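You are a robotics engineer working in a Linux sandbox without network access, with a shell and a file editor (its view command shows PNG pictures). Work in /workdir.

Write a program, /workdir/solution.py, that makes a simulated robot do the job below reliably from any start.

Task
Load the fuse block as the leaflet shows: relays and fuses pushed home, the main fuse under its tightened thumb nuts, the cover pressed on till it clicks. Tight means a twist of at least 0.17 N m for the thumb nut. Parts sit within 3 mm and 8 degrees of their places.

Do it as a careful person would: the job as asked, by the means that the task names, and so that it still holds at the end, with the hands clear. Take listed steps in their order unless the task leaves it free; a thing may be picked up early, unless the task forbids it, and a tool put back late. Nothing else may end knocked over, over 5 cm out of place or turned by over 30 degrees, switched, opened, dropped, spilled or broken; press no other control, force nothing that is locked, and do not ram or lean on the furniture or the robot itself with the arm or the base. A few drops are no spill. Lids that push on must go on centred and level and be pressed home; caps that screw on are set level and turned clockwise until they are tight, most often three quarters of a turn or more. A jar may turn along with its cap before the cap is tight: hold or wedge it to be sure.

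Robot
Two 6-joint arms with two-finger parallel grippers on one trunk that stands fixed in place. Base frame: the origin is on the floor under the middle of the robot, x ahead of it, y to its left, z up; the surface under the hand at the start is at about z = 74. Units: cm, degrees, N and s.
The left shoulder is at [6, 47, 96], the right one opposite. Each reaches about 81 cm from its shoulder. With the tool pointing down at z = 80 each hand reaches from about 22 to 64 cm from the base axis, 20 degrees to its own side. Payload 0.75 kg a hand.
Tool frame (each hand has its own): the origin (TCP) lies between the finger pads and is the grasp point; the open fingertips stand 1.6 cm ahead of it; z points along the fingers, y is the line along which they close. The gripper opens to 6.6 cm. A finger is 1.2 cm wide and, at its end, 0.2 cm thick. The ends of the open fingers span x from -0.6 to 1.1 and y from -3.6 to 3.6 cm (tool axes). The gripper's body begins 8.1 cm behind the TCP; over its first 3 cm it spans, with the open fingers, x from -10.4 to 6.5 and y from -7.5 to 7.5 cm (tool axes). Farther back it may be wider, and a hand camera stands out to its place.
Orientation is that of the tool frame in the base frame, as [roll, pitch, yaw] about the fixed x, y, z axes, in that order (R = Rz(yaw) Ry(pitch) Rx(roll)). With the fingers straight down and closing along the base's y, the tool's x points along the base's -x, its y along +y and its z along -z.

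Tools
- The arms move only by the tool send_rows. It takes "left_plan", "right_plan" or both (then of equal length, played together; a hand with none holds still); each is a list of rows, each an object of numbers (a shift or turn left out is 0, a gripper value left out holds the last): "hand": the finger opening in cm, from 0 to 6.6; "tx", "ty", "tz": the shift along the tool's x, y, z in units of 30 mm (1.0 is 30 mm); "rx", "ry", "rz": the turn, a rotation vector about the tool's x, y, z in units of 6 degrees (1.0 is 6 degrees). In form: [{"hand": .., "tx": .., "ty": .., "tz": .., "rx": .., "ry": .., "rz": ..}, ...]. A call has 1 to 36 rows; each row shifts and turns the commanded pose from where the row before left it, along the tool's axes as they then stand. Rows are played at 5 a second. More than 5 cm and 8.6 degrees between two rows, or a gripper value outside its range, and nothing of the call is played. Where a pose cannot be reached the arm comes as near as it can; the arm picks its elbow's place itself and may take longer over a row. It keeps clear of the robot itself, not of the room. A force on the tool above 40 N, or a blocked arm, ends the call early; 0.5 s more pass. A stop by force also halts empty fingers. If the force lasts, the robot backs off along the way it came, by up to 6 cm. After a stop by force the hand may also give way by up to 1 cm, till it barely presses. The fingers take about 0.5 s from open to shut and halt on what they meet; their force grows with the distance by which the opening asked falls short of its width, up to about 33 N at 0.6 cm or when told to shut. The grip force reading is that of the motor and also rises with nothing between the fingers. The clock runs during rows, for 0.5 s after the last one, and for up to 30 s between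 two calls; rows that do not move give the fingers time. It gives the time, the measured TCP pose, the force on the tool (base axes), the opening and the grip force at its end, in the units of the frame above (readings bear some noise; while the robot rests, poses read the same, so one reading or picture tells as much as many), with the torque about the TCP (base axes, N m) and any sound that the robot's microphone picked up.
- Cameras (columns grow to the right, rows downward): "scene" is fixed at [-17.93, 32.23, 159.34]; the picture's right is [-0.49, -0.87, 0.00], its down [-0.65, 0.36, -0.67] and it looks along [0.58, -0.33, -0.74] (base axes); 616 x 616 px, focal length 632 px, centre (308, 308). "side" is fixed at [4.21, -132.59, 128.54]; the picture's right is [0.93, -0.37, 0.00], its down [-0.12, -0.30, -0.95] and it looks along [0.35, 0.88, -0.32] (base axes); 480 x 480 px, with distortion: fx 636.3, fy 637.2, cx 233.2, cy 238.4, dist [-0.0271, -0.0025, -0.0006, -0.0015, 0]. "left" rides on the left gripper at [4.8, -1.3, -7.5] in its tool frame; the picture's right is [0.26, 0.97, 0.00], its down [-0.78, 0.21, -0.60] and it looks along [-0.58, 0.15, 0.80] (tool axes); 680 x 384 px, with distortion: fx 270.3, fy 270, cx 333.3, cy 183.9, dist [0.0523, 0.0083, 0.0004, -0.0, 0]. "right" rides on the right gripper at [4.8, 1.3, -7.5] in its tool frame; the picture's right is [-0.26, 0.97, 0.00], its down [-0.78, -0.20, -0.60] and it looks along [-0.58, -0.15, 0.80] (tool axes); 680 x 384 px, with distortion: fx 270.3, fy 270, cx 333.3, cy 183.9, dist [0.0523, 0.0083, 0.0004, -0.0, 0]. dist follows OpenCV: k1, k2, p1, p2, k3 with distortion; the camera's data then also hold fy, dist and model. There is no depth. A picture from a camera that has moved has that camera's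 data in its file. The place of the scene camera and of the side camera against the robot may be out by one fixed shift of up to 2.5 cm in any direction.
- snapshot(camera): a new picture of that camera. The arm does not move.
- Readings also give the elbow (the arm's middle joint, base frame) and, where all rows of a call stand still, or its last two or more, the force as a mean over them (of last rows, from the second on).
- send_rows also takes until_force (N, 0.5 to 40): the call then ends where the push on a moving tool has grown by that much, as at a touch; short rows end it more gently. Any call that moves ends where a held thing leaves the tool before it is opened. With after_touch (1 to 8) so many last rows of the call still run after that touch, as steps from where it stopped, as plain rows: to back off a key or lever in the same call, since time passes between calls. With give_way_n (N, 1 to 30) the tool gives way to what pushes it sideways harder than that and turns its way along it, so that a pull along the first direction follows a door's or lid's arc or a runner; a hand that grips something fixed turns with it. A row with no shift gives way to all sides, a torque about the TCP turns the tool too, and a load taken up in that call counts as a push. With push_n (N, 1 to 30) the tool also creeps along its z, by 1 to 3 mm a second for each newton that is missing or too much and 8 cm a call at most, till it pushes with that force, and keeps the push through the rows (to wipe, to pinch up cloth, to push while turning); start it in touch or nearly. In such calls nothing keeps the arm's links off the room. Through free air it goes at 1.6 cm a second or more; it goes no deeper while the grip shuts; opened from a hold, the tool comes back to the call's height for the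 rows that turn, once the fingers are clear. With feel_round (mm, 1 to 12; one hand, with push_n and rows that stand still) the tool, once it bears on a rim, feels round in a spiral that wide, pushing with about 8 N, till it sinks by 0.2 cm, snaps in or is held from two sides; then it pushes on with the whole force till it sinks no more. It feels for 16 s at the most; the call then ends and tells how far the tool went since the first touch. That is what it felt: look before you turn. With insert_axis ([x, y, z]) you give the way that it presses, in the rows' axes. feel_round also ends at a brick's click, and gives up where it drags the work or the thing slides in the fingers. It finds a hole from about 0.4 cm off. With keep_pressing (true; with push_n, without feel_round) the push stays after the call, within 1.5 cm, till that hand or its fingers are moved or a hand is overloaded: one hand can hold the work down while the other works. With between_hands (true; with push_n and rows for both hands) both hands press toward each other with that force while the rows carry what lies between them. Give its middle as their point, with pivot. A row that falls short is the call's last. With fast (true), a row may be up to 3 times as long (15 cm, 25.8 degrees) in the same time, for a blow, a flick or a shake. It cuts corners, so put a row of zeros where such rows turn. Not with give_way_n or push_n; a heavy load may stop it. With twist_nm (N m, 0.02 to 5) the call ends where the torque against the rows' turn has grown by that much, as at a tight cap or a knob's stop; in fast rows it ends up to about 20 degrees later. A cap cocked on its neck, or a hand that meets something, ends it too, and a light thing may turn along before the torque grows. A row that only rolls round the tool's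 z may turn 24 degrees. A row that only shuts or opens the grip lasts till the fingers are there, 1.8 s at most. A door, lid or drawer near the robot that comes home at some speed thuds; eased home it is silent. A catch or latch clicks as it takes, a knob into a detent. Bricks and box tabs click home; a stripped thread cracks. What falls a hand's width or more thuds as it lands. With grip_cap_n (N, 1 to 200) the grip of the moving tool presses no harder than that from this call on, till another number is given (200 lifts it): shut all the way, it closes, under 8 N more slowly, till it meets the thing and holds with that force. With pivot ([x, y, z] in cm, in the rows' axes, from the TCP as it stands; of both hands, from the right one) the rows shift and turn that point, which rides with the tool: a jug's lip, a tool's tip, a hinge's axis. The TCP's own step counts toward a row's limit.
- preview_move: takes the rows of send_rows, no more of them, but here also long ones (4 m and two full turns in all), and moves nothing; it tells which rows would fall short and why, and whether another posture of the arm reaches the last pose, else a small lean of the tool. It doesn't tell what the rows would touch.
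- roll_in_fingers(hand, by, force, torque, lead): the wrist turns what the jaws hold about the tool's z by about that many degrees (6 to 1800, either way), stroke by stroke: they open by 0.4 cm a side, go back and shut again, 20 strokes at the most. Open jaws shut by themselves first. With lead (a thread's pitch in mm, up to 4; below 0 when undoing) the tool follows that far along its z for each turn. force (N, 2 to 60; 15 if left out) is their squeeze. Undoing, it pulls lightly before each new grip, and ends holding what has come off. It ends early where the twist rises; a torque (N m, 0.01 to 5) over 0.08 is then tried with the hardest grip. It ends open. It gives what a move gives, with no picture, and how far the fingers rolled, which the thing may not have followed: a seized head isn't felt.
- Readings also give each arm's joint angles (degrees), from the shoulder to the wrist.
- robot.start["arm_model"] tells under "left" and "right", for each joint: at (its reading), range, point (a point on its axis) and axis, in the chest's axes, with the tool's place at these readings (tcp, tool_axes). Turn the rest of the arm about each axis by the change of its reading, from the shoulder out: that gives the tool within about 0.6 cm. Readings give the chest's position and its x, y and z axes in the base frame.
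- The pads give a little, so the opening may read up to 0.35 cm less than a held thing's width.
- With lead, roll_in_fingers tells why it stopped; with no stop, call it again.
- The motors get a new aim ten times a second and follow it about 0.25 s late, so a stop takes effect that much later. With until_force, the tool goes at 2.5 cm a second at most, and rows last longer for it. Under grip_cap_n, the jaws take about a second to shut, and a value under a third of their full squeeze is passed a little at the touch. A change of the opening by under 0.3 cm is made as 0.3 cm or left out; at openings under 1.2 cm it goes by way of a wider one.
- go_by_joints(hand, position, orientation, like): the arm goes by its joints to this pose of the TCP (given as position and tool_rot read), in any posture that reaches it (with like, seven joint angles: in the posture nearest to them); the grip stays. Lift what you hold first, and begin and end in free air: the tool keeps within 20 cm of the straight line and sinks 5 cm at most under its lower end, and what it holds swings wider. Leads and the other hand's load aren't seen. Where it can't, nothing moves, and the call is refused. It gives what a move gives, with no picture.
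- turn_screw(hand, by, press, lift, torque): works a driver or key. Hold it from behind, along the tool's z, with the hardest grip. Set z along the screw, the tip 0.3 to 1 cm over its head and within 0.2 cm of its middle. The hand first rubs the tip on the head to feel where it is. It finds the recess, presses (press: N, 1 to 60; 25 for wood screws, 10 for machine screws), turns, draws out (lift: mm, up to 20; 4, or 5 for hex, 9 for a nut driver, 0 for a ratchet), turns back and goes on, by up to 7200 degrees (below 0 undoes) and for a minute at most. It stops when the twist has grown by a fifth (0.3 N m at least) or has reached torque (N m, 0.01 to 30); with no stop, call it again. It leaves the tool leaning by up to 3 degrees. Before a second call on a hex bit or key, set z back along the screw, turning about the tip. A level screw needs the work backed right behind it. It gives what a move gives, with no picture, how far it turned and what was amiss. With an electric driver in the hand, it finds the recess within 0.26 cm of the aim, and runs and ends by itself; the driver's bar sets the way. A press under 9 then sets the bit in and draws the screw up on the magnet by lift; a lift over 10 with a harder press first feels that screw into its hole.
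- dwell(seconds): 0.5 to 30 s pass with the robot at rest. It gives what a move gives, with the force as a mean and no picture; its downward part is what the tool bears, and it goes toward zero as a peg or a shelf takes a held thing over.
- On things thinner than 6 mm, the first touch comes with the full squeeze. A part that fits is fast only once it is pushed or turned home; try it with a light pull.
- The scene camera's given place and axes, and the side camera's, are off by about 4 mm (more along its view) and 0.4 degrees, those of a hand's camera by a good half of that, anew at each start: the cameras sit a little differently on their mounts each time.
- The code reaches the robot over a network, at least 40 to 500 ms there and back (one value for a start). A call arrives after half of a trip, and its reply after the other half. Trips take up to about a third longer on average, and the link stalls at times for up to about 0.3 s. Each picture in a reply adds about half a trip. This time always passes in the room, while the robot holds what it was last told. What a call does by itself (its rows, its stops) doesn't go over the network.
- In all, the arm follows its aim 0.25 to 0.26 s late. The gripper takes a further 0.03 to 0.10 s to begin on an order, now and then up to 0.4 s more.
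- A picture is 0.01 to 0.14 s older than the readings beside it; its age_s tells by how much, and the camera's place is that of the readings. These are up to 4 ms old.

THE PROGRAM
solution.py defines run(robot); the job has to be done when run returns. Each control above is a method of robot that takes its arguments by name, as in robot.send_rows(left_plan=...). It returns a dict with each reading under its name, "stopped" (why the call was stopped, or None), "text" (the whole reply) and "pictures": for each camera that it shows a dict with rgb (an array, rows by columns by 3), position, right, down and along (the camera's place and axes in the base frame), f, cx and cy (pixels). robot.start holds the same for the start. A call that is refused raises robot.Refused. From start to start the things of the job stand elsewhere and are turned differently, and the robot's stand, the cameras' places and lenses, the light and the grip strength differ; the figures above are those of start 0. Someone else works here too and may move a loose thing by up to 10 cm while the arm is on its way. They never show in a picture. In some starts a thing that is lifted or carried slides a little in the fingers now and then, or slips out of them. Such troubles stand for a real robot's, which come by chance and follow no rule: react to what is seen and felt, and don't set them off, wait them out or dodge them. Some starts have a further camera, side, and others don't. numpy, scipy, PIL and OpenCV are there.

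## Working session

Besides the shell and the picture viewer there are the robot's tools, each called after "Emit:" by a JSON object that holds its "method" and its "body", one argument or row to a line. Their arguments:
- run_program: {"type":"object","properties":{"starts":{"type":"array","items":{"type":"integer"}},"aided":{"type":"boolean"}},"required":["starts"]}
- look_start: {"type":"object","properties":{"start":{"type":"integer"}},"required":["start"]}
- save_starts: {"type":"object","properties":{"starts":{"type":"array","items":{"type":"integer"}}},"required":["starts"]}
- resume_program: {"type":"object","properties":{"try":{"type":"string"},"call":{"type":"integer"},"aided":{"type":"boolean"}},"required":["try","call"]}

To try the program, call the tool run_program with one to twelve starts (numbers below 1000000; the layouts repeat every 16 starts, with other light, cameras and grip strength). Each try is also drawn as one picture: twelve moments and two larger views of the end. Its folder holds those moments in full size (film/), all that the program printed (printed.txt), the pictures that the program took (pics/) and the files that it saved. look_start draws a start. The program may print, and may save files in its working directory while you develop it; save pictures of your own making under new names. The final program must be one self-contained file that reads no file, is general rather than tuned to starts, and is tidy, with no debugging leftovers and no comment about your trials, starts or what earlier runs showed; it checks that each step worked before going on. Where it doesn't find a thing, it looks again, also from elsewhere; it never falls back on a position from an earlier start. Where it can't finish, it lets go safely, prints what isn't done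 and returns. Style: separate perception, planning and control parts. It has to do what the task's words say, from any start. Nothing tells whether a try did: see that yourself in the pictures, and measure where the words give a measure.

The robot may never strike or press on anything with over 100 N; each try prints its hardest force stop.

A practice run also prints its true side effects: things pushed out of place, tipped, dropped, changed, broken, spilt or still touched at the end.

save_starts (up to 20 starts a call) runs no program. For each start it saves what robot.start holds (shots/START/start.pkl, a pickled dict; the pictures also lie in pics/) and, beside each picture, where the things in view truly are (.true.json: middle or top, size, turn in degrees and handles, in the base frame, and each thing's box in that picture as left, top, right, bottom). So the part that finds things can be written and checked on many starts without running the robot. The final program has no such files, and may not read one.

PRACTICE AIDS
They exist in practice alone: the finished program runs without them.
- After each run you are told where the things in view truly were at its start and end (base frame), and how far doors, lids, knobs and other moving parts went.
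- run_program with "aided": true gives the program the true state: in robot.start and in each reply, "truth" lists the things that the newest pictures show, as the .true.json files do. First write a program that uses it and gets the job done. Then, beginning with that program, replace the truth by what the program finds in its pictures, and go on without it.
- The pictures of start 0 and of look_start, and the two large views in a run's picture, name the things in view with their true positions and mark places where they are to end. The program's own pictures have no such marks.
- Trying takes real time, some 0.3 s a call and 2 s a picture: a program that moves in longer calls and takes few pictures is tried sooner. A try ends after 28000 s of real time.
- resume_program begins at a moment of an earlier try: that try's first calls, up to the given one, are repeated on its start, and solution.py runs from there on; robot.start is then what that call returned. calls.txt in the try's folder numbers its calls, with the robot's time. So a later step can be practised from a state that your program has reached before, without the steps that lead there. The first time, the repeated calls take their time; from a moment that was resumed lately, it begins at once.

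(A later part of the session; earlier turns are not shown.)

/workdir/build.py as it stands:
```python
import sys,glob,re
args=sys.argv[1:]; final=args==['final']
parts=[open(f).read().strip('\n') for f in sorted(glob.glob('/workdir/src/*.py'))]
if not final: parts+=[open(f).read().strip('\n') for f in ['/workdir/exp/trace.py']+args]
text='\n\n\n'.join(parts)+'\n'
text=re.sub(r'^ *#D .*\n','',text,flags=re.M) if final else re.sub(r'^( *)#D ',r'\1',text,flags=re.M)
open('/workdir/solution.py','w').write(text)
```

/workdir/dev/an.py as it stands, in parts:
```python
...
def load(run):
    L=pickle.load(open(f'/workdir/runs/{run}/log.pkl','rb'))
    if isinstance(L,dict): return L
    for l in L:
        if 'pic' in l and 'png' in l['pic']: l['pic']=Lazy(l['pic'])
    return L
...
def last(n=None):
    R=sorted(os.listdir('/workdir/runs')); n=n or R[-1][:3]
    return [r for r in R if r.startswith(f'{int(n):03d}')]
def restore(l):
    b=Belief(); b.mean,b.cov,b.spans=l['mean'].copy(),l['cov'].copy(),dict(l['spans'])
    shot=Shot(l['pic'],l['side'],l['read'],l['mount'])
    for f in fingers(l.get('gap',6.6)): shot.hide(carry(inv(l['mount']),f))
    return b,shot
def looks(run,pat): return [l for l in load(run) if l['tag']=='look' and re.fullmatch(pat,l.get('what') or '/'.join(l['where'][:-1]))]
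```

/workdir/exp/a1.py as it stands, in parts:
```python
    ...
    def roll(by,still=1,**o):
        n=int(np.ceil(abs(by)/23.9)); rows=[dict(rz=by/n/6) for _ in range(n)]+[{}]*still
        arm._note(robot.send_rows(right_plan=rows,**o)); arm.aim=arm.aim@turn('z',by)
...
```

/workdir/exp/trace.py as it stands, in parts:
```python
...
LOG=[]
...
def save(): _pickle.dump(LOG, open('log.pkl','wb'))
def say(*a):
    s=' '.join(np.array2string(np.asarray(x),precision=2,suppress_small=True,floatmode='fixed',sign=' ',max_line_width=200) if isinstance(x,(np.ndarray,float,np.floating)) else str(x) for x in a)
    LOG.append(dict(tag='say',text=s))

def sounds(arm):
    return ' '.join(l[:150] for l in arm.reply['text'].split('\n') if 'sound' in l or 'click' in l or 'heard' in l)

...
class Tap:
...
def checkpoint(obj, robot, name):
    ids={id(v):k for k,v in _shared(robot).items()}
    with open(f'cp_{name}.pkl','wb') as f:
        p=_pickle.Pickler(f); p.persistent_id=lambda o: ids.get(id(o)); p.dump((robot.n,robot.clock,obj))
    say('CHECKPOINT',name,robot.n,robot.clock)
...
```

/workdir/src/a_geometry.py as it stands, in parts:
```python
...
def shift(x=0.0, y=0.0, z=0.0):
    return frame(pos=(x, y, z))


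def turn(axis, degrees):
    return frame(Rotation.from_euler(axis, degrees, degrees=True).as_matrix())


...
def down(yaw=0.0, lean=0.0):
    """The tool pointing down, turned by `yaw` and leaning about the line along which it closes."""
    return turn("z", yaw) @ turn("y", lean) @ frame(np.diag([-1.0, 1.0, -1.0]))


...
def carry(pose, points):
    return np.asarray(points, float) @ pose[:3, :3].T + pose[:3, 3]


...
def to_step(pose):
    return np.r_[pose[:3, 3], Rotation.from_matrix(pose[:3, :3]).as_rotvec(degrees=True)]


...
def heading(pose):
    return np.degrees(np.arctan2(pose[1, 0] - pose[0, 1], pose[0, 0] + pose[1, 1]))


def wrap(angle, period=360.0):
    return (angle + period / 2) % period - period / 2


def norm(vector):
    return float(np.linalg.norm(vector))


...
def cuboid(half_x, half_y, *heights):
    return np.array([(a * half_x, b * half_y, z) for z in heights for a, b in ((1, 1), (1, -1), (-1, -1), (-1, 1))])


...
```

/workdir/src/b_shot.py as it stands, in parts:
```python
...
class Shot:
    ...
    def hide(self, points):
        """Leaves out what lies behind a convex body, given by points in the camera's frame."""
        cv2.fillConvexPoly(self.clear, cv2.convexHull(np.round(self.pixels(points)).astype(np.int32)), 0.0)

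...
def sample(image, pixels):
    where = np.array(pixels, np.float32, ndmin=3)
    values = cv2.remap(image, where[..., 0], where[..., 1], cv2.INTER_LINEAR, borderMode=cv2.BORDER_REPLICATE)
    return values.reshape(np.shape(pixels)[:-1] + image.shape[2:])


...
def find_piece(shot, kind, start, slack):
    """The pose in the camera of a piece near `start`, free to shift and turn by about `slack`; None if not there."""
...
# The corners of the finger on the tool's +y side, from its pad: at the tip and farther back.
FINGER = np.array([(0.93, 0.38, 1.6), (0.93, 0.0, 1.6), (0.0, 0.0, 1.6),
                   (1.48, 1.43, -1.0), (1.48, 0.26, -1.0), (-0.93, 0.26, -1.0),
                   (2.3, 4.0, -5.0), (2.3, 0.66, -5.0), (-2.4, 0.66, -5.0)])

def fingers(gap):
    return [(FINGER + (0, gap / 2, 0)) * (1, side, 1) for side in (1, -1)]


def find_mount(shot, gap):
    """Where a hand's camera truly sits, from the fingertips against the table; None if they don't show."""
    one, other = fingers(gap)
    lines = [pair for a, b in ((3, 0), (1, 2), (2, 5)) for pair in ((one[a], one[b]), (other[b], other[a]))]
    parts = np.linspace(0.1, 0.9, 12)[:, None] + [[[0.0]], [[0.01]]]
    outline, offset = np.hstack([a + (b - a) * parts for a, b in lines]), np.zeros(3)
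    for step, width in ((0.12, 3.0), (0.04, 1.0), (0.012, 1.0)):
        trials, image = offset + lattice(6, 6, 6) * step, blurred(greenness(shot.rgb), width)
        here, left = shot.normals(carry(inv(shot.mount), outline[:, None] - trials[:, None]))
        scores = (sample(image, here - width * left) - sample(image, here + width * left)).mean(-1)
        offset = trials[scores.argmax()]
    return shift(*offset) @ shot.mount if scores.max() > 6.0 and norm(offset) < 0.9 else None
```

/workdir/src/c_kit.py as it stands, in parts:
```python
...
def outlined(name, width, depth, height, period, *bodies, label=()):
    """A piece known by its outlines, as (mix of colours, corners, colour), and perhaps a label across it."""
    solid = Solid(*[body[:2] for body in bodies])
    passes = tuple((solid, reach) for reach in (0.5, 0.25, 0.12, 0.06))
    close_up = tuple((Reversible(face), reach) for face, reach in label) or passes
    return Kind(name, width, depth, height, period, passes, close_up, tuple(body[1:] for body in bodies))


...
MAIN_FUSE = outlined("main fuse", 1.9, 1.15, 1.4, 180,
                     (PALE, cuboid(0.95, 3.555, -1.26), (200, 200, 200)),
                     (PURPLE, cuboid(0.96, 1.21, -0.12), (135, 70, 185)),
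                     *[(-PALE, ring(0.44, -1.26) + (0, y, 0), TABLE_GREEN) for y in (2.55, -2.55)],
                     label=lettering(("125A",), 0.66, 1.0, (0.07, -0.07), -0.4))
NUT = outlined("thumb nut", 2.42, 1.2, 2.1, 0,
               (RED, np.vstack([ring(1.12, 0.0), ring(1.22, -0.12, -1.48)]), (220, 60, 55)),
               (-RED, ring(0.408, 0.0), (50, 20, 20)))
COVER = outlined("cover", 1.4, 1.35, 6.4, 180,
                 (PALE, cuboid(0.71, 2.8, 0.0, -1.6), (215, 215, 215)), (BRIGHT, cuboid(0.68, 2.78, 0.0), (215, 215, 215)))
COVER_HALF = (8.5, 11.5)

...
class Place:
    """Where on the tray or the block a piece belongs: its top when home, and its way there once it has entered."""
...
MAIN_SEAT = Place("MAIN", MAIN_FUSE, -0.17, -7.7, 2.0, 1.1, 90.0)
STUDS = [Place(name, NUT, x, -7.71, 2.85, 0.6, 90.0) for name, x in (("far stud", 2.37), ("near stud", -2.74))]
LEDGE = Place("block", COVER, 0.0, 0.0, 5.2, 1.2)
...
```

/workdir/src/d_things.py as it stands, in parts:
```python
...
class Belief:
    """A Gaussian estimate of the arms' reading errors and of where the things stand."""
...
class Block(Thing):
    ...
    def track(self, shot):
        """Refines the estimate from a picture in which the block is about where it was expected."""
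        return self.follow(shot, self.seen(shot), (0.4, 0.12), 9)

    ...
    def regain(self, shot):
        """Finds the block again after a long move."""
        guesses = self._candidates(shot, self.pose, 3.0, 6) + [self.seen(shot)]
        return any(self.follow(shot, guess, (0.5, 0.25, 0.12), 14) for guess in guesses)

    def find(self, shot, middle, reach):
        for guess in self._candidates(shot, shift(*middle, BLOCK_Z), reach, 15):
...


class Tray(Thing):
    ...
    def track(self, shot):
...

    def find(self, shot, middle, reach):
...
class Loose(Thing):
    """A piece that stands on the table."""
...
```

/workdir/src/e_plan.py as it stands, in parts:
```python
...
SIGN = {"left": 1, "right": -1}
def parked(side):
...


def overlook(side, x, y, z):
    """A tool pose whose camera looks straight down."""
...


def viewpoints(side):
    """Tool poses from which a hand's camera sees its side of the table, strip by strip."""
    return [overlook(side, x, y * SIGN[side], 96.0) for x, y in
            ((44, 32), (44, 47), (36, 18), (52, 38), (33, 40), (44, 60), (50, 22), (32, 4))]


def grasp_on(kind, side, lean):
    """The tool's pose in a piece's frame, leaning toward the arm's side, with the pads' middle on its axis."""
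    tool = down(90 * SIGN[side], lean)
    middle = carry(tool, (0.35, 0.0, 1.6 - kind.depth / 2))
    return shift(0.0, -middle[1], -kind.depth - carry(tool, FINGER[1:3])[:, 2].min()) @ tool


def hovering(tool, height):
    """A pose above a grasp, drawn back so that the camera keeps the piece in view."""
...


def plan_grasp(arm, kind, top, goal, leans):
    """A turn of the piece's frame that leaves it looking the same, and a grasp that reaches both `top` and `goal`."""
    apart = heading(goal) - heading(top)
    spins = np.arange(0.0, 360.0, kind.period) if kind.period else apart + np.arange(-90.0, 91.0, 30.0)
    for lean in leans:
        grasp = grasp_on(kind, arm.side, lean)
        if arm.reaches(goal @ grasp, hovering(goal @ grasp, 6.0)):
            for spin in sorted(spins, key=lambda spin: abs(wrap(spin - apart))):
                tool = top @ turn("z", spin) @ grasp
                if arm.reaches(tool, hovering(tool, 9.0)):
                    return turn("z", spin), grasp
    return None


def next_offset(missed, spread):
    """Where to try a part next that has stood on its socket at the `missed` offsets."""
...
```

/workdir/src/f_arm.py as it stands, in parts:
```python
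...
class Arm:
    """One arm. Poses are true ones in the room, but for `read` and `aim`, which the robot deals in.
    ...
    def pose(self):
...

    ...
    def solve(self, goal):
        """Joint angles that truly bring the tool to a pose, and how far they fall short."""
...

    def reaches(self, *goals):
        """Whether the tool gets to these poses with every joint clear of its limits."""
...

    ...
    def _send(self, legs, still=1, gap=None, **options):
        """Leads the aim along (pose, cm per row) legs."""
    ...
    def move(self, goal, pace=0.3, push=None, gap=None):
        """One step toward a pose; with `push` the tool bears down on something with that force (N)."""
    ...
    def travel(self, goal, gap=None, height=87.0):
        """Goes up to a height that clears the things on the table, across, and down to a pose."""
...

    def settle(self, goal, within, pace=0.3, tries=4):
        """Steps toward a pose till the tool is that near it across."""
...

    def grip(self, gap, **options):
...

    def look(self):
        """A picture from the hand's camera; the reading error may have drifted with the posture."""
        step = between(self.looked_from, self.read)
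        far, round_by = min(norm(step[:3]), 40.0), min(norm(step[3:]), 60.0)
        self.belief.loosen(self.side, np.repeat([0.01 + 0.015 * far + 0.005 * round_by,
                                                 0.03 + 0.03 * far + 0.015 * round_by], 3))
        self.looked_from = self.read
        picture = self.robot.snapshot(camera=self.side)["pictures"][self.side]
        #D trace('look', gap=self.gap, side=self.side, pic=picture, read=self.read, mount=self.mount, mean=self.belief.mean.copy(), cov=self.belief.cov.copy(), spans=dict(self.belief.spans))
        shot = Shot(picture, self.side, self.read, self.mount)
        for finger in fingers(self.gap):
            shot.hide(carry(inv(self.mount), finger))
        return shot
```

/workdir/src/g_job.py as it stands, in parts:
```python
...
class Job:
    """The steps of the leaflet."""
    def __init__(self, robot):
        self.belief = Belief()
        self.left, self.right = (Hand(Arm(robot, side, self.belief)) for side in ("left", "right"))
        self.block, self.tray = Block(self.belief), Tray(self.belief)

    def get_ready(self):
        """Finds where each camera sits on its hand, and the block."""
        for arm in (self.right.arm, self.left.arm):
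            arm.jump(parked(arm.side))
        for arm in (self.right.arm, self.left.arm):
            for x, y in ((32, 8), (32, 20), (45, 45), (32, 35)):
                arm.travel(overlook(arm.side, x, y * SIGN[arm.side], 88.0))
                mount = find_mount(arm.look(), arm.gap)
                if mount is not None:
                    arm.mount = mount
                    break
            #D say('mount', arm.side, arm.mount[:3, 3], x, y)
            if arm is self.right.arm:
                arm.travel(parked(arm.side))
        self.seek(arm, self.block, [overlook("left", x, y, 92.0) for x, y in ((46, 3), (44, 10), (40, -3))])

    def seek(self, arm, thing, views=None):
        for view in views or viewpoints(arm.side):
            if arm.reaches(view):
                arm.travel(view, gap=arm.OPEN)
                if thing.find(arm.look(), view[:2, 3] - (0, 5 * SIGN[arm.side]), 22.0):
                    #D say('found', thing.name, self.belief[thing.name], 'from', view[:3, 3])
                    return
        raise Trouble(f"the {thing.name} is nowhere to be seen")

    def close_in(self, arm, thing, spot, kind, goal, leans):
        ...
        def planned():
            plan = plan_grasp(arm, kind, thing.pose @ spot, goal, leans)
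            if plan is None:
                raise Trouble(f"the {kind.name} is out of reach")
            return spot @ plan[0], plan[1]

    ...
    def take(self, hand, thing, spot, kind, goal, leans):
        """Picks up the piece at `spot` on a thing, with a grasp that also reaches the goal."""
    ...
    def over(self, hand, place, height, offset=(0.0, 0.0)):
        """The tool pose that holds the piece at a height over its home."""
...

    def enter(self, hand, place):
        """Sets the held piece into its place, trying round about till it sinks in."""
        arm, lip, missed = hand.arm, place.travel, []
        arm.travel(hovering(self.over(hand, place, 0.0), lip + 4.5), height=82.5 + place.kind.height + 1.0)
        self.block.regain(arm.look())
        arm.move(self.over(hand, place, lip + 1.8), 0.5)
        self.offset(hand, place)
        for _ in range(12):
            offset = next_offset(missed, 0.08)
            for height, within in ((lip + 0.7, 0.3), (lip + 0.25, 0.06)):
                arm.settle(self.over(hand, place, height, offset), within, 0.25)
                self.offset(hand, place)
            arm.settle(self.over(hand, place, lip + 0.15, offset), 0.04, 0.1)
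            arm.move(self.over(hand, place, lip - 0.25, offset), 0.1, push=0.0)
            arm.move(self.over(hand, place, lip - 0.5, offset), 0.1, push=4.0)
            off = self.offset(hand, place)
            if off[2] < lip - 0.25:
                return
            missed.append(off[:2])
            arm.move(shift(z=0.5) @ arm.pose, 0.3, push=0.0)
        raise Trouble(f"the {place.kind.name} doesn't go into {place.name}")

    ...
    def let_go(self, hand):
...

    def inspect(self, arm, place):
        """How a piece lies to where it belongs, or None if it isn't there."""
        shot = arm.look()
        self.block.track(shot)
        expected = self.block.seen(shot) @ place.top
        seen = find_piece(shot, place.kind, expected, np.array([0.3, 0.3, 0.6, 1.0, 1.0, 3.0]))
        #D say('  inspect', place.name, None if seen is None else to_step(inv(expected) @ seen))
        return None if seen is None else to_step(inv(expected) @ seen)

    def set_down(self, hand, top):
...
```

View /tmp/a.png

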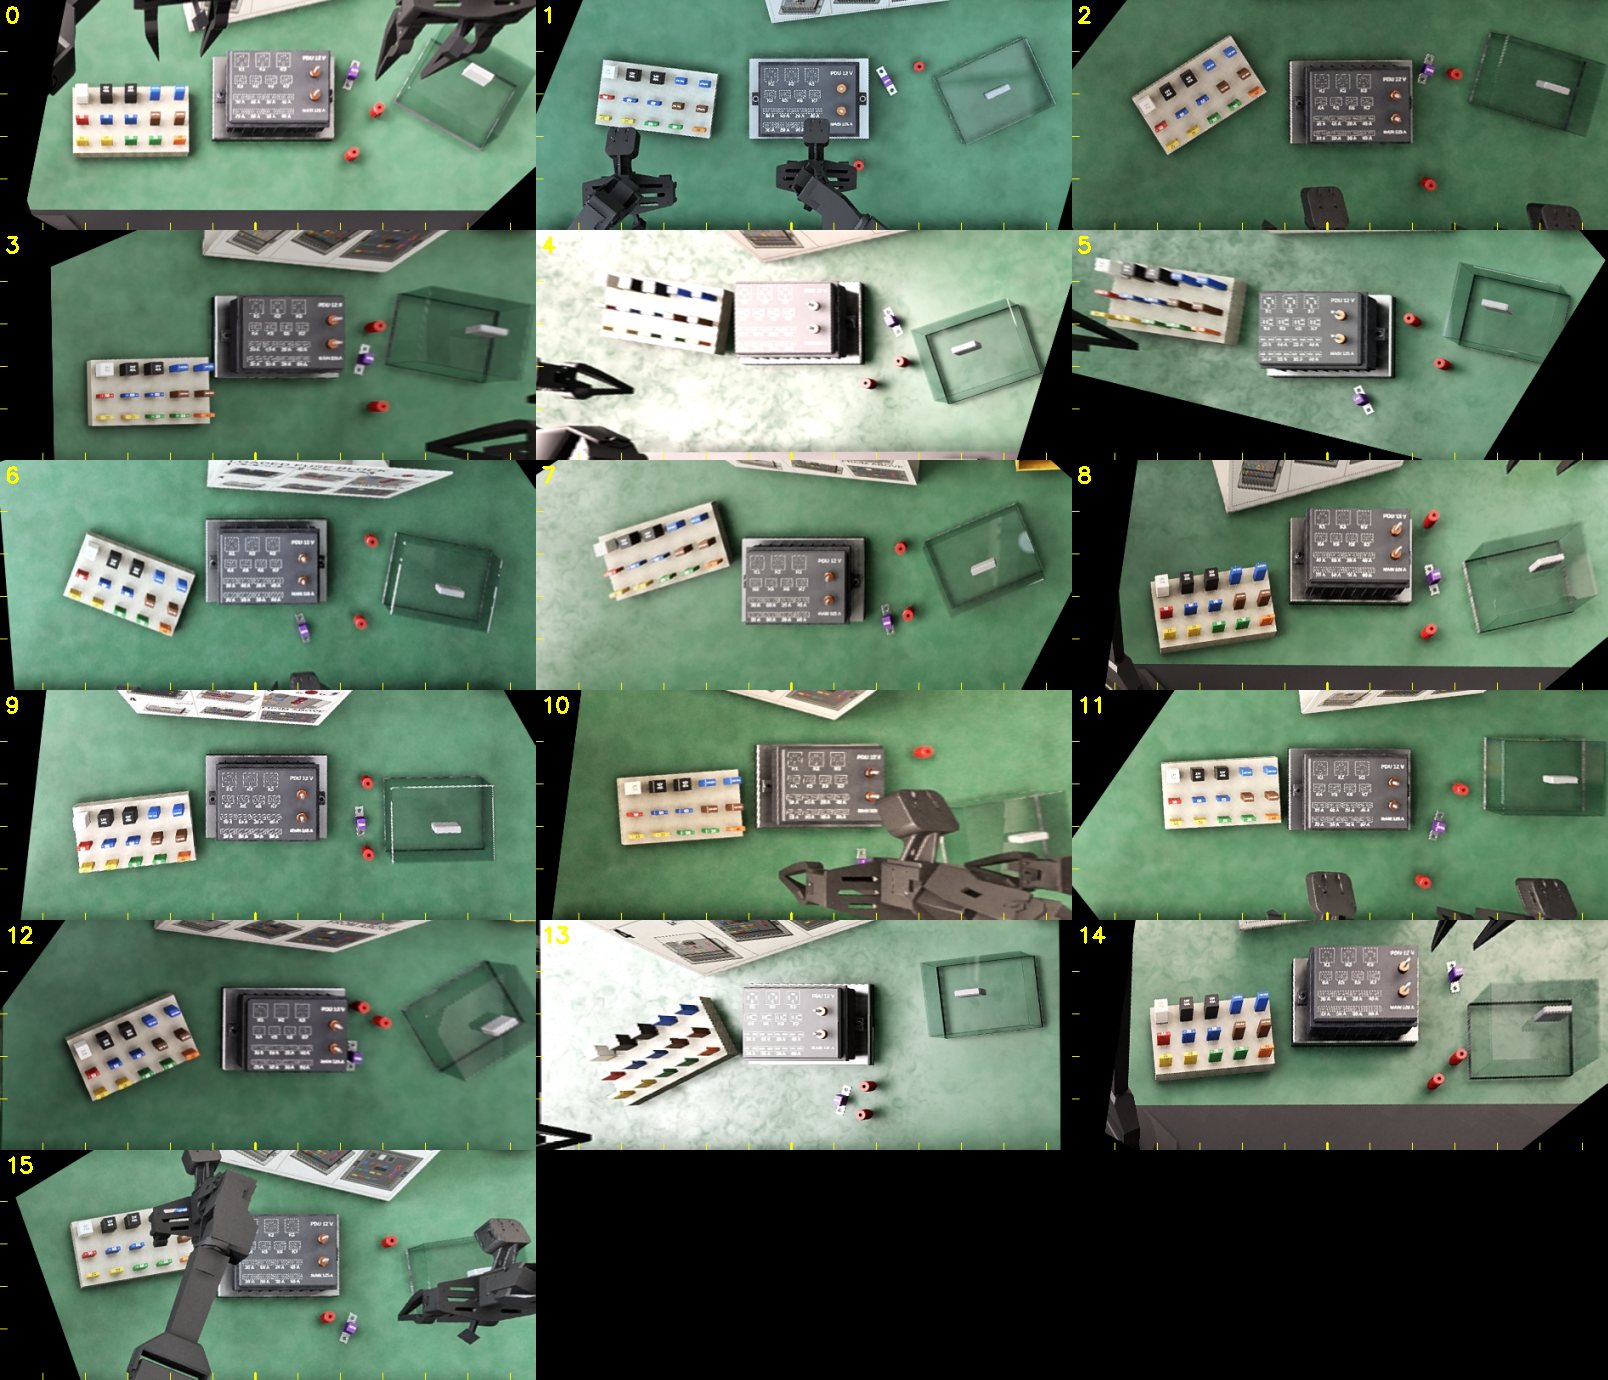

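```bash
cd /workdir && mkdir -p old/v5 && cp src/*.py old/v5/ && python3 - <<'EOF'
import re
def sub(f,a,b):
    s=open(f).read(); assert s.count(a)==1,(f,a,s.count(a)); open(f,'w').write(s.replace(a,b))
sub('src/b_shot.py','''FINGER = np.array([(0.93, 0.38, 1.6), (0.93, 0.0, 1.6), (0.0, 0.0, 1.6),
                   (1.48, 1.43, -1.0), (1.48, 0.26, -1.0), (-0.93, 0.26, -1.0),
                   (2.3, 4.0, -5.0), (2.3, 0.66, -5.0), (-2.4, 0.66, -5.0)])''',
'''FINGER = np.array([(0.795, 0.38, 1.6), (0.795, 0.0, 1.6), (-0.135, 0.0, 1.6),
                   (1.345, 1.43, -1.0), (1.345, 0.26, -1.0), (-1.065, 0.26, -1.0),
                   (2.2, 4.0, -5.0), (2.2, 0.66, -5.0), (-2.5, 0.66, -5.0)])''')
sub('src/b_shot.py','''"""Where a hand's camera truly sits, from the fingertips against the table; None if they don't show."""''',
'''"""How well the fingertips stand out against the table, and where that puts the camera on its hand."""''')
sub('src/b_shot.py','''        scores = (sample(image, here - width * left) - sample(image, here + width * left)).mean(-1)
        offset = trials[scores.argmax()]
    return shift(*offset) @ shot.mount if scores.max() > 6.0 and norm(offset) < 0.9 else None''',
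'''        rises = sample(image, here - width * left) - sample(image, here + width * left)
        best = rises.mean(1).argmax()
        offset = trials[best]
    #D say('rises', rises[best].reshape(len(lines), -1).mean(1), offset)
    return rises[best].reshape(len(lines), -1).mean(1).min(), shift(*offset) @ shot.mount''')
sub('src/e_plan.py','middle = carry(tool, (0.35, 0.0,','middle = carry(tool, (0.215 if kind.period else 0.06, 0.0,')
EOF
cat > /tmp/m.py <<'EOF'
exec(open('/workdir/dev/an.py').read())
for r in last(23)+last(11)+last(12):
  for l in looks(r,'(go/)?get_ready')[:2]:
    b,shot=restore(l)
    q,m=find_mount(shot,l.get('gap',6.6)); print(r,l['side'],round(q,1),m[:3,3],LOG[-1]['text'])
EOF
python3 /tmp/m.py
```

```text
023_start0 right -0.0 [ 4.75  1.49 -7.69] rises [-0.02 16.22  5.00 18.67  2.89 18.48] [ 0.12  0.20 -0.19]
023_start0 left -1.0 [ 4.78 -1.01 -7.64] rises [14.53 -1.00 19.17 15.45 19.94 14.16] [-0.12  0.28 -0.17]
023_start1 right 0.0 [ 4.91  1.44 -7.62] rises [  0.00   9.90   8.63  13.90   5.51  14.11] [ 0.08  0.33 -0.12]
023_start1 left -0.2 [ 4.96 -1.17 -7.91] rises [10.55 -0.24 14.30  8.29 14.98  9.87] [ 0.24 -0.07 -0.44]
023_start2 right 0.4 [ 4.90  1.38 -7.60] rises [  0.35  12.25  10.77  16.83   7.79  17.01] [ 0.13  0.21 -0.12]
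023_start2 left -0.8 [ 4.74 -1.18 -7.48] rises [11.99 -0.77 17.57 12.46 18.34 14.47] [ 0.00 -0.01  0.00]
023_start3 right 0.0 [ 4.85  1.61 -7.94] rises [  0.01  12.01   6.91  15.21   2.86  14.67] [ 0.19  0.25 -0.42]
023_start3 left -0.1 [ 5.23 -1.11 -7.77] rises [14.01 -0.06 16.65  4.36 17.05  2.95] [ 0.33  0.24 -0.30]
```

```bash
cd /workdir && cat > /tmp/m.py <<'EOF'
exec(open('/workdir/dev/an.py').read())
class R: pass
for s in (0,5):
  r=R(); r.start=pickle.load(open(f'/workdir/shots/{s}/start.pkl','rb')); b=Belief()
  for side in ('left','right'):
    a=Arm(r,side,b)
    for lean in (0,10,20,30):
        print(s,side,lean,[ (y,a.reaches(shift(31,y*SIGN[side],85)@down(0,lean))) for y in (-3,0,3,6,10)], a.solve(shift(31,3*SIGN[side],85)@down(0,lean))[0])
EOF
python3 /tmp/m.py
```

```text
0 left 0 [(-3, True), (0, True), (3, True), (6, True), (10, True)] [ 60.39  37.10  75.15   0.04  67.77  60.34]
0 left 10 [(-3, True), (0, True), (3, True), (6, True), (10, True)] [ 57.10  40.95  68.69   8.68  76.01  54.54]
0 left 20 [(-3, True), (0, True), (3, True), (6, True), (10, True)] [ 54.12  45.80  61.41  16.18  85.06  50.93]
0 left 30 [(-3, False), (0, True), (3, True), (6, True), (10, True)] [ 51.51  51.63  53.15  23.15  94.61  49.36]
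0 right 0 [(-3, True), (0, True), (3, True), (6, True), (10, True)] [ 60.38  37.08  75.20   0.04  67.74  60.31]
0 right 10 [(-3, True), (0, True), (3, True), (6, True), (10, True)] [ 57.08  40.92  68.75   8.68  75.98  54.51]
0 right 20 [(-3, True), (0, True), (3, True), (6, True), (10, True)] [ 54.10  45.77  61.48  16.18  85.03  50.90]
0 right 30 [(-3, False), (0, True), (3, True), (6, True), (10, True)] [ 51.50  51.59  53.24  23.14  94.57  49.32]
5 left 0 [(-3, True), (0, True), (3, True), (6, True), (10, True)] [ 60.38  37.08  75.20   0.04  67.75  60.33]
5 left 10 [(-3, True), (0, True), (3, True), (6, True), (10, True)] [ 57.09  40.93  68.75   8.68  75.99  54.53]
5 left 20 [(-3, True), (0, True), (3, True), (6, True), (10, True)] [ 54.11  45.77  61.48  16.18  85.04  50.91]
5 left 30 [(-3, False), (0, True), (3, True), (6, True), (10, True)] [ 51.50  51.59  53.23  23.15  94.58  49.33]
5 right 0 [(-3, True), (0, True), (3, True), (6, True), (10, True)] [ 60.39  37.10  75.14   0.04  67.77  60.33]
5 right 10 [(-3, True), (0, True), (3, True), (6, True), (10, True)] [ 57.10  40.95  68.69   8.68  76.01  54.53]
5 right 20 [(-3, True), (0, True), (3, True), (6, True), (10, True)] [ 54.12  45.80  61.41  16.19  85.07  50.92]
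5 right 30 [(-3, False), (0, True), (3, True), (6, True), (10, True)] [ 51.51  51.63  53.15  23.15  94.61  49.35]
```

```bash
cd /workdir && python3 - <<'EOF'
def sub(f,a,b):
    s=open(f).read(); assert s.count(a)==1,(f,a,s.count(a)); open(f,'w').write(s.replace(a,b))
sub('src/c_kit.py','''STUDS = [Place(name, NUT, x, -7.71, 2.85, 0.6, 90.0)''','''STUDS = [Place(name, NUT, x, -7.71, 2.77, 0.68, 150.0)''')
sub('src/c_kit.py','''NUT = outlined("thumb nut", 2.42, 1.2,''','''NUT = outlined("thumb nut", 2.35, 1.05,''')
sub('src/e_plan.py','''def plan_grasp(arm, kind, top, goal, leans):
    """A turn of the piece's frame that leaves it looking the same, and a grasp that reaches both `top` and `goal`."""
    apart = heading(goal) - heading(top)
    spins = np.arange(0.0, 360.0, kind.period) if kind.period else apart + np.arange(-90.0, 91.0, 30.0)
    for lean in leans:
        grasp = grasp_on(kind, arm.side, lean)
        if arm.reaches(goal @ grasp, hovering(goal @ grasp, 6.0)):
            for spin in sorted(spins, key=lambda spin: abs(wrap(spin - apart))):
                tool = top @ turn("z", spin) @ grasp
''','''def clearance(tool, gap, boxes):
    """How far, up to 1.5 cm, the open fingers stay from boxes given by the middle of their tops."""
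    corners = np.vstack(fingers(gap))
    points = carry(tool, np.vstack([corners, (corners[3:6] + corners[6:9]) / 2, (corners[12:15] + corners[15:]) / 2]))
    gaps = [np.maximum(np.c_[np.abs(local[:, :2]) - BOX_HALF, local[:, 2]], 0.0)
            for local in (carry(inv(box), points) for box in boxes)]
    return min([1.5] + [np.linalg.norm(each, axis=1).min() for each in gaps])


def plan_grasp(arm, kind, top, goal, leans, boxes=()):
    """A turn of the piece's frame that leaves it looking the same, and a grasp that reaches both `top` and `goal`."""
    apart = heading(goal) - heading(top)
    spins = np.arange(0.0, 360.0, kind.period) if kind.period else apart + np.arange(-150.0, 61.0, 15.0)
    for lean in leans:
        grasp = grasp_on(kind, arm.side, lean)

        def cost(spin):
            return abs(wrap(spin - apart)) - 200.0 * clearance(top @ turn("z", spin) @ grasp, kind.width + 1.6, boxes)

        if arm.reaches(goal @ grasp, hovering(goal @ grasp, 6.0)):
            for spin in sorted(spins, key=cost):
                tool = top @ turn("z", spin) @ grasp
''')
sub('src/c_kit.py','COVER_HALF = (8.5, 11.5)','BOX_HALF = (8.5, 11.5)  # of the block and of its cover')
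sub('src/e_plan.py','''def viewpoints(side):''','''def bare_table(side):
    """Tool poses at which there is likely nothing but table behind the fingertips."""
    return [shift(x, y * SIGN[side], 85.0) @ down(0, 20) for x, y in ((31, 2), (32, 9), (44, 56), (29, 20))]


def viewpoints(side):''')
sub('src/f_arm.py','''    def look(self):''','''    def roll(self, by, still=1):
        """Rolls the wrist alone, clockwise; gives the twist that it then bears (N m)."""
        self._send([(self.aim @ turn("z", by), 4.0)], still=still)
        return float(self.reply[f"{self.side}_moment"][2])

    def look(self):''')
sub('src/g_job.py','''            for x, y in ((32, 8), (32, 20), (45, 45), (32, 35)):
                arm.travel(overlook(arm.side, x, y * SIGN[arm.side], 88.0))
                mount = find_mount(arm.look(), arm.gap)
                if mount is not None:
                    arm.mount = mount
                    break
            #D say('mount', arm.side, arm.mount[:3, 3], x, y)
''','''            found = [(2.0, arm.mount)]
            for view in bare_table(arm.side):
                arm.travel(view)
                found.append(find_mount(arm.look(), arm.gap))
                if found[-1][0] > 6.0:
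                    break
            arm.mount = max(found, key=lambda entry: entry[0])[1]
            #D say('mount', arm.side, arm.mount[:3, 3], len(found) - 1)
''')
sub('src/g_job.py','''plan = plan_grasp(arm, kind, thing.pose @ spot, goal, leans)
''','''plan = plan_grasp(arm, kind, thing.pose @ spot, goal, leans, [box.pose for box in self.boxes])
''')
sub('src/g_job.py','''        self.block, self.tray = Block(self.belief), Tray(self.belief)
''','''        self.block, self.tray, self.cover = Block(self.belief), Tray(self.belief), Loose(self.belief, COVER)
        self.boxes = []
''')
sub('src/g_job.py','''                if thing.find(arm.look(), view[:2, 3] - (0, 5 * SIGN[arm.side]), 22.0):
''','''                shot = arm.look()
                if thing is not self.block:
                    shot.hide(carry(self.block.seen(shot), cuboid(7.5, 10.5, 0.0, 2.8)))
                if thing.find(shot, view[:2, 3] - (0, 5 * SIGN[arm.side]), 22.0):
''')
sub('src/g_job.py','''    def inspect(self, arm, place):
        """How a piece lies to where it belongs, or None if it isn't there."""
        shot = arm.look()
        self.block.track(shot)
        expected = self.block.seen(shot) @ place.top
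        seen = find_piece(shot, place.kind, expected, np.array([0.3, 0.3, 0.6, 1.0, 1.0, 3.0]))
        #D say('  inspect', place.name, None if seen is None else to_step(inv(expected) @ seen))
        return None if seen is None else to_step(inv(expected) @ seen)
''','''    def inspect(self, arm, place, height=0.0, slack=(0.3, 0.3, 0.6, 1.0, 1.0, 3.0)):
        """How a piece, expected at a height over its home, lies to that home; None if it isn't there."""
        shot = arm.look()
        tracked = self.block.track(shot) or self.block.regain(shot)
        home = self.block.seen(shot) @ place.top
        seen = find_piece(shot, place.kind, home @ shift(z=height), np.array(slack))
        #D say('  inspect', place.name, int(tracked), None if seen is None else to_step(inv(home) @ seen))
        return None if seen is None else to_step(inv(home) @ seen)
''')
open('src/g_job.py','a').write('''
    def place_main_fuse(self):
        hand = self.right
        self.take(hand, Loose(self.belief, MAIN_FUSE), np.eye(4), MAIN_FUSE, self.block.pose @ MAIN_SEAT.top,
                  (0.0, -10.0, -20.0, 10.0, 20.0))
        self.enter(hand, MAIN_SEAT)
        hand.arm.move(self.over(hand, MAIN_SEAT, -0.1), 0.2, push=2.0)
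        self.offset(hand, MAIN_SEAT)
        hand.arm.move(hand.arm.pose, push=0.0)
        self.let_go(hand)
        self.inspect(hand.arm, MAIN_SEAT)

    def start_nut(self, stud):
        """Fetches a nut, stands it on a stud and turns it into the thread."""
        hand, arm, lip = self.right, self.right.arm, stud.travel
        nut = Loose(self.belief, NUT)
        self.seek(arm, nut)
        self.take(hand, nut, np.eye(4), NUT, self.block.pose @ stud.top, (0.0,))
        self.bring(hand, stud)
        self.line_up(hand, stud)
        arm.move(self.over(hand, stud, lip - 0.15), 0.35, push=0.0)
        arm.move(self.over(hand, stud, lip - 0.25), 0.35, push=2.0)
        self.offset(hand, stud)
        twists = [arm.roll(20.0) for _ in range(8)]
        #D say('  engage', np.array(twists), arm.gap)
        arm.move(arm.pose, push=0.0)
        arm.grip(NUT.width + 0.9)
        hand.kind = hand.held = None
        arm.roll(-160.0)

    def stroke(self, stud, height, depth, swing, step, limit):
        """Grips the nut and turns it till the twist passes a limit, by twice `swing` at most; gives the twists."""
        arm, twists = self.right.arm, []
        arm.settle(self.block.pose @ shift(stud.x, stud.y, stud.z + height + 1.6 - depth) @ down(swing) @ shift(x=-0.05), 0.07)
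        #D at = (inv(arm.pose) @ self.block.pose @ stud.top @ shift(z=height))[:3, 3]; lag = []
        arm.grip(0.0)
        while len(twists) * step < 2 * swing and max(twists, default=0.0) < limit and arm.gap > NUT.width - 0.25:
            twists.append(arm.roll(step, still=1 if step > 10 else 3))
            #D lag.append(to_step(inv(arm.read) @ arm.aim)[5])
        #D say('  stroke', height, at, 'gap', arm.gap, np.array(twists), 'lag', np.round(lag, 1), sounds(arm))
        arm.grip(NUT.width + 0.9)
        arm.roll(-step * len(twists))
        return twists

    def tighten(self, stud):
        """Runs a nut down its stud and tightens it."""
        arm, height, idle = self.right.arm, stud.travel, [0.05]
        for _ in range(30):
            off = self.inspect(arm, stud, height, (0.05, 0.05, 0.3, 0.1, 0.1, 0.01))
            height = height - 0.04 if off is None else off[2]
            limit = np.median(idle) + 0.12
            twists = self.stroke(stud, height, min(1.1, 0.65 + height), 60.0, 15.0 if height < 0.25 else 40.0, limit)
            if max(twists, default=0.0) > limit and height < 0.25:
                break
            idle += twists
        for _ in range(12):
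            limit = np.median(idle) + 0.24
            if max(self.stroke(stud, 0.0, 1.1, 20.0, 4.0, limit), default=0.0) > limit:
                break
        self.inspect(arm, stud, 0.0, (0.05, 0.05, 0.3, 0.1, 0.1, 0.01))
        arm.move(shift(z=4.0) @ arm.pose, 0.6)
''')
sub('src/g_job.py','''    def enter(self, hand, place):
        """Sets the held piece into its place, trying round about till it sinks in."""
        arm, lip, missed = hand.arm, place.travel, []
        arm.travel(hovering(self.over(hand, place, 0.0), lip + 4.5), height=82.5 + place.kind.height + 1.0)
        self.block.regain(arm.look())
        arm.move(self.over(hand, place, lip + 1.8), 0.5)
        self.offset(hand, place)
        for _ in range(12):
            offset = next_offset(missed, 0.08)
            for height, within in ((lip + 0.7, 0.3), (lip + 0.25, 0.06)):
                arm.settle(self.over(hand, place, height, offset), within, 0.25)
                self.offset(hand, place)
            arm.settle(self.over(hand, place, lip + 0.15, offset), 0.04, 0.1)
''','''    def bring(self, hand, place):
        """Carries the held piece to a little above its place."""
        arm = hand.arm
        arm.travel(hovering(self.over(hand, place, 0.0), place.travel + 4.5), height=83.5 + max(3.5, place.kind.height))
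        self.block.regain(arm.look())
        arm.move(self.over(hand, place, place.travel + 1.8), 0.5)
        self.offset(hand, place)

    def line_up(self, hand, place, offset=(0.0, 0.0)):
        """Lowers the held piece, looking as it goes, till it is about to touch."""
        for height, within in ((0.7, 0.3), (0.25, 0.06)):
            hand.arm.settle(self.over(hand, place, place.travel + height, offset), within, 0.25)
            self.offset(hand, place)
        hand.arm.settle(self.over(hand, place, place.travel + 0.15, offset), 0.04, 0.1)

    def enter(self, hand, place):
        """Sets the held piece into its place, trying round about till it sinks in."""
        arm, lip, missed = hand.arm, place.travel, []
        self.bring(hand, place)
        for _ in range(12):
            offset = next_offset(missed, 0.08)
            self.line_up(hand, place, offset)
''')
EOF
cat > exp/r1.py <<'EOF'
def go(robot):
    j=Job(robot); j.get_ready()
    j.left.arm.travel(parked('left')); h=j.right; arm=h.arm
    j.seek(arm,j.cover); j.boxes=[j.block,j.cover]
    j.place_main_fuse(); checkpoint(j,robot,'fuse')
    for k,stud in enumerate(STUDS):
        j.start_nut(stud); checkpoint(j,robot,f'start{k}')
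        j.tighten(stud); checkpoint(j,robot,f'tight{k}')
    j.boxes=[]
    j.take(h,j.cover,np.eye(4),COVER,j.block.pose@LEDGE.top,(15.,25.,35.))
    j.bring(h,LEDGE); checkpoint(j,robot,'cover')
def run(robot):
    try: go(Tap(robot))
    finally: save()
EOF
python3 build.py exp/r1.py
```

```text
(no output)
```

Emit:
{"method": "run_program", "body": {
  "starts": [0],
  "aided": true
}}

```text
start 0: the program ran to its end; ended at 1180 s after 739 calls; force stops 1, the hardest at 40 N; side effects: wj nut1 on the floor; wj cover is still touched; picture: runs/024_start0/film.png
truly, at the start (base frame, cm): main fuse middle [53.6, -22.5, 74.7], turned -109.0 degrees; large relay middle [47.0, 34.6, 76.5], turned 91.0 degrees; large relay middle [47.0, 40.1, 76.5], turned 91.0 degrees; large relay middle [47.1, 29.1, 76.5], turned 91.0 degrees; small relay middle [47.1, 23.6, 76.5], turned 91.0 degrees; small relay middle [41.4, 18.0, 76.5], turned 91.0 degrees; small relay middle [41.3, 23.5, 76.5], turned 91.0 degrees; small relay middle [47.2, 18.1, 76.5], turned 91.0 degrees; maxi fuse middle [36.5, 29.0, 76.2], turned 91.0 degrees; maxi fuse middle [41.2, 34.5, 76.2], turned 91.0 degrees; maxi fuse middle [36.4, 40.0, 76.2], turned 91.0 degrees; maxi fuse middle [36.6, 18.0, 76.2], turned 91.0 degrees; maxi fuse middle [36.4, 34.5, 76.2], turned 91.0 degrees; maxi fuse middle [41.2, 40.0, 76.2], turned 91.0 degrees; maxi fuse middle [36.5, 23.5, 76.2], turned 91.0 degrees; maxi fuse middle [41.3, 29.0, 76.2], turned 91.0 degrees
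truly, at the end (base frame, cm): main fuse middle [47.7, -11.5, 79.8], turned -90.0 degrees; large relay middle [47.0, 34.6, 76.5], turned 91.0 degrees; large relay middle [47.0, 40.1, 76.5], turned 91.0 degrees; large relay middle [47.1, 29.1, 76.5], turned 91.0 degrees; small relay middle [47.1, 23.6, 76.5], turned 91.0 degrees; small relay middle [41.4, 18.0, 76.5], turned 91.0 degrees; small relay middle [41.3, 23.5, 76.5], turned 91.0 degrees; small relay middle [47.2, 18.1, 76.5], turned 91.0 degrees; maxi fuse middle [36.5, 29.0, 76.2], turned 91.0 degrees; maxi fuse middle [41.2, 34.5, 76.2], turned 91.0 degrees; maxi fuse middle [36.4, 40.0, 76.2], turned 91.0 degrees; maxi fuse middle [36.6, 18.0, 76.2], turned 91.0 degrees; maxi fuse middle [36.4, 34.5, 76.2], turned 91.0 degrees; maxi fuse middle [41.2, 40.0, 76.2], turned 91.0 degrees; maxi fuse middle [36.5, 23.5, 76.2], turned 91.0 degrees; maxi fuse middle [41.3, 29.0, 76.2], turned 91.0 degrees
```

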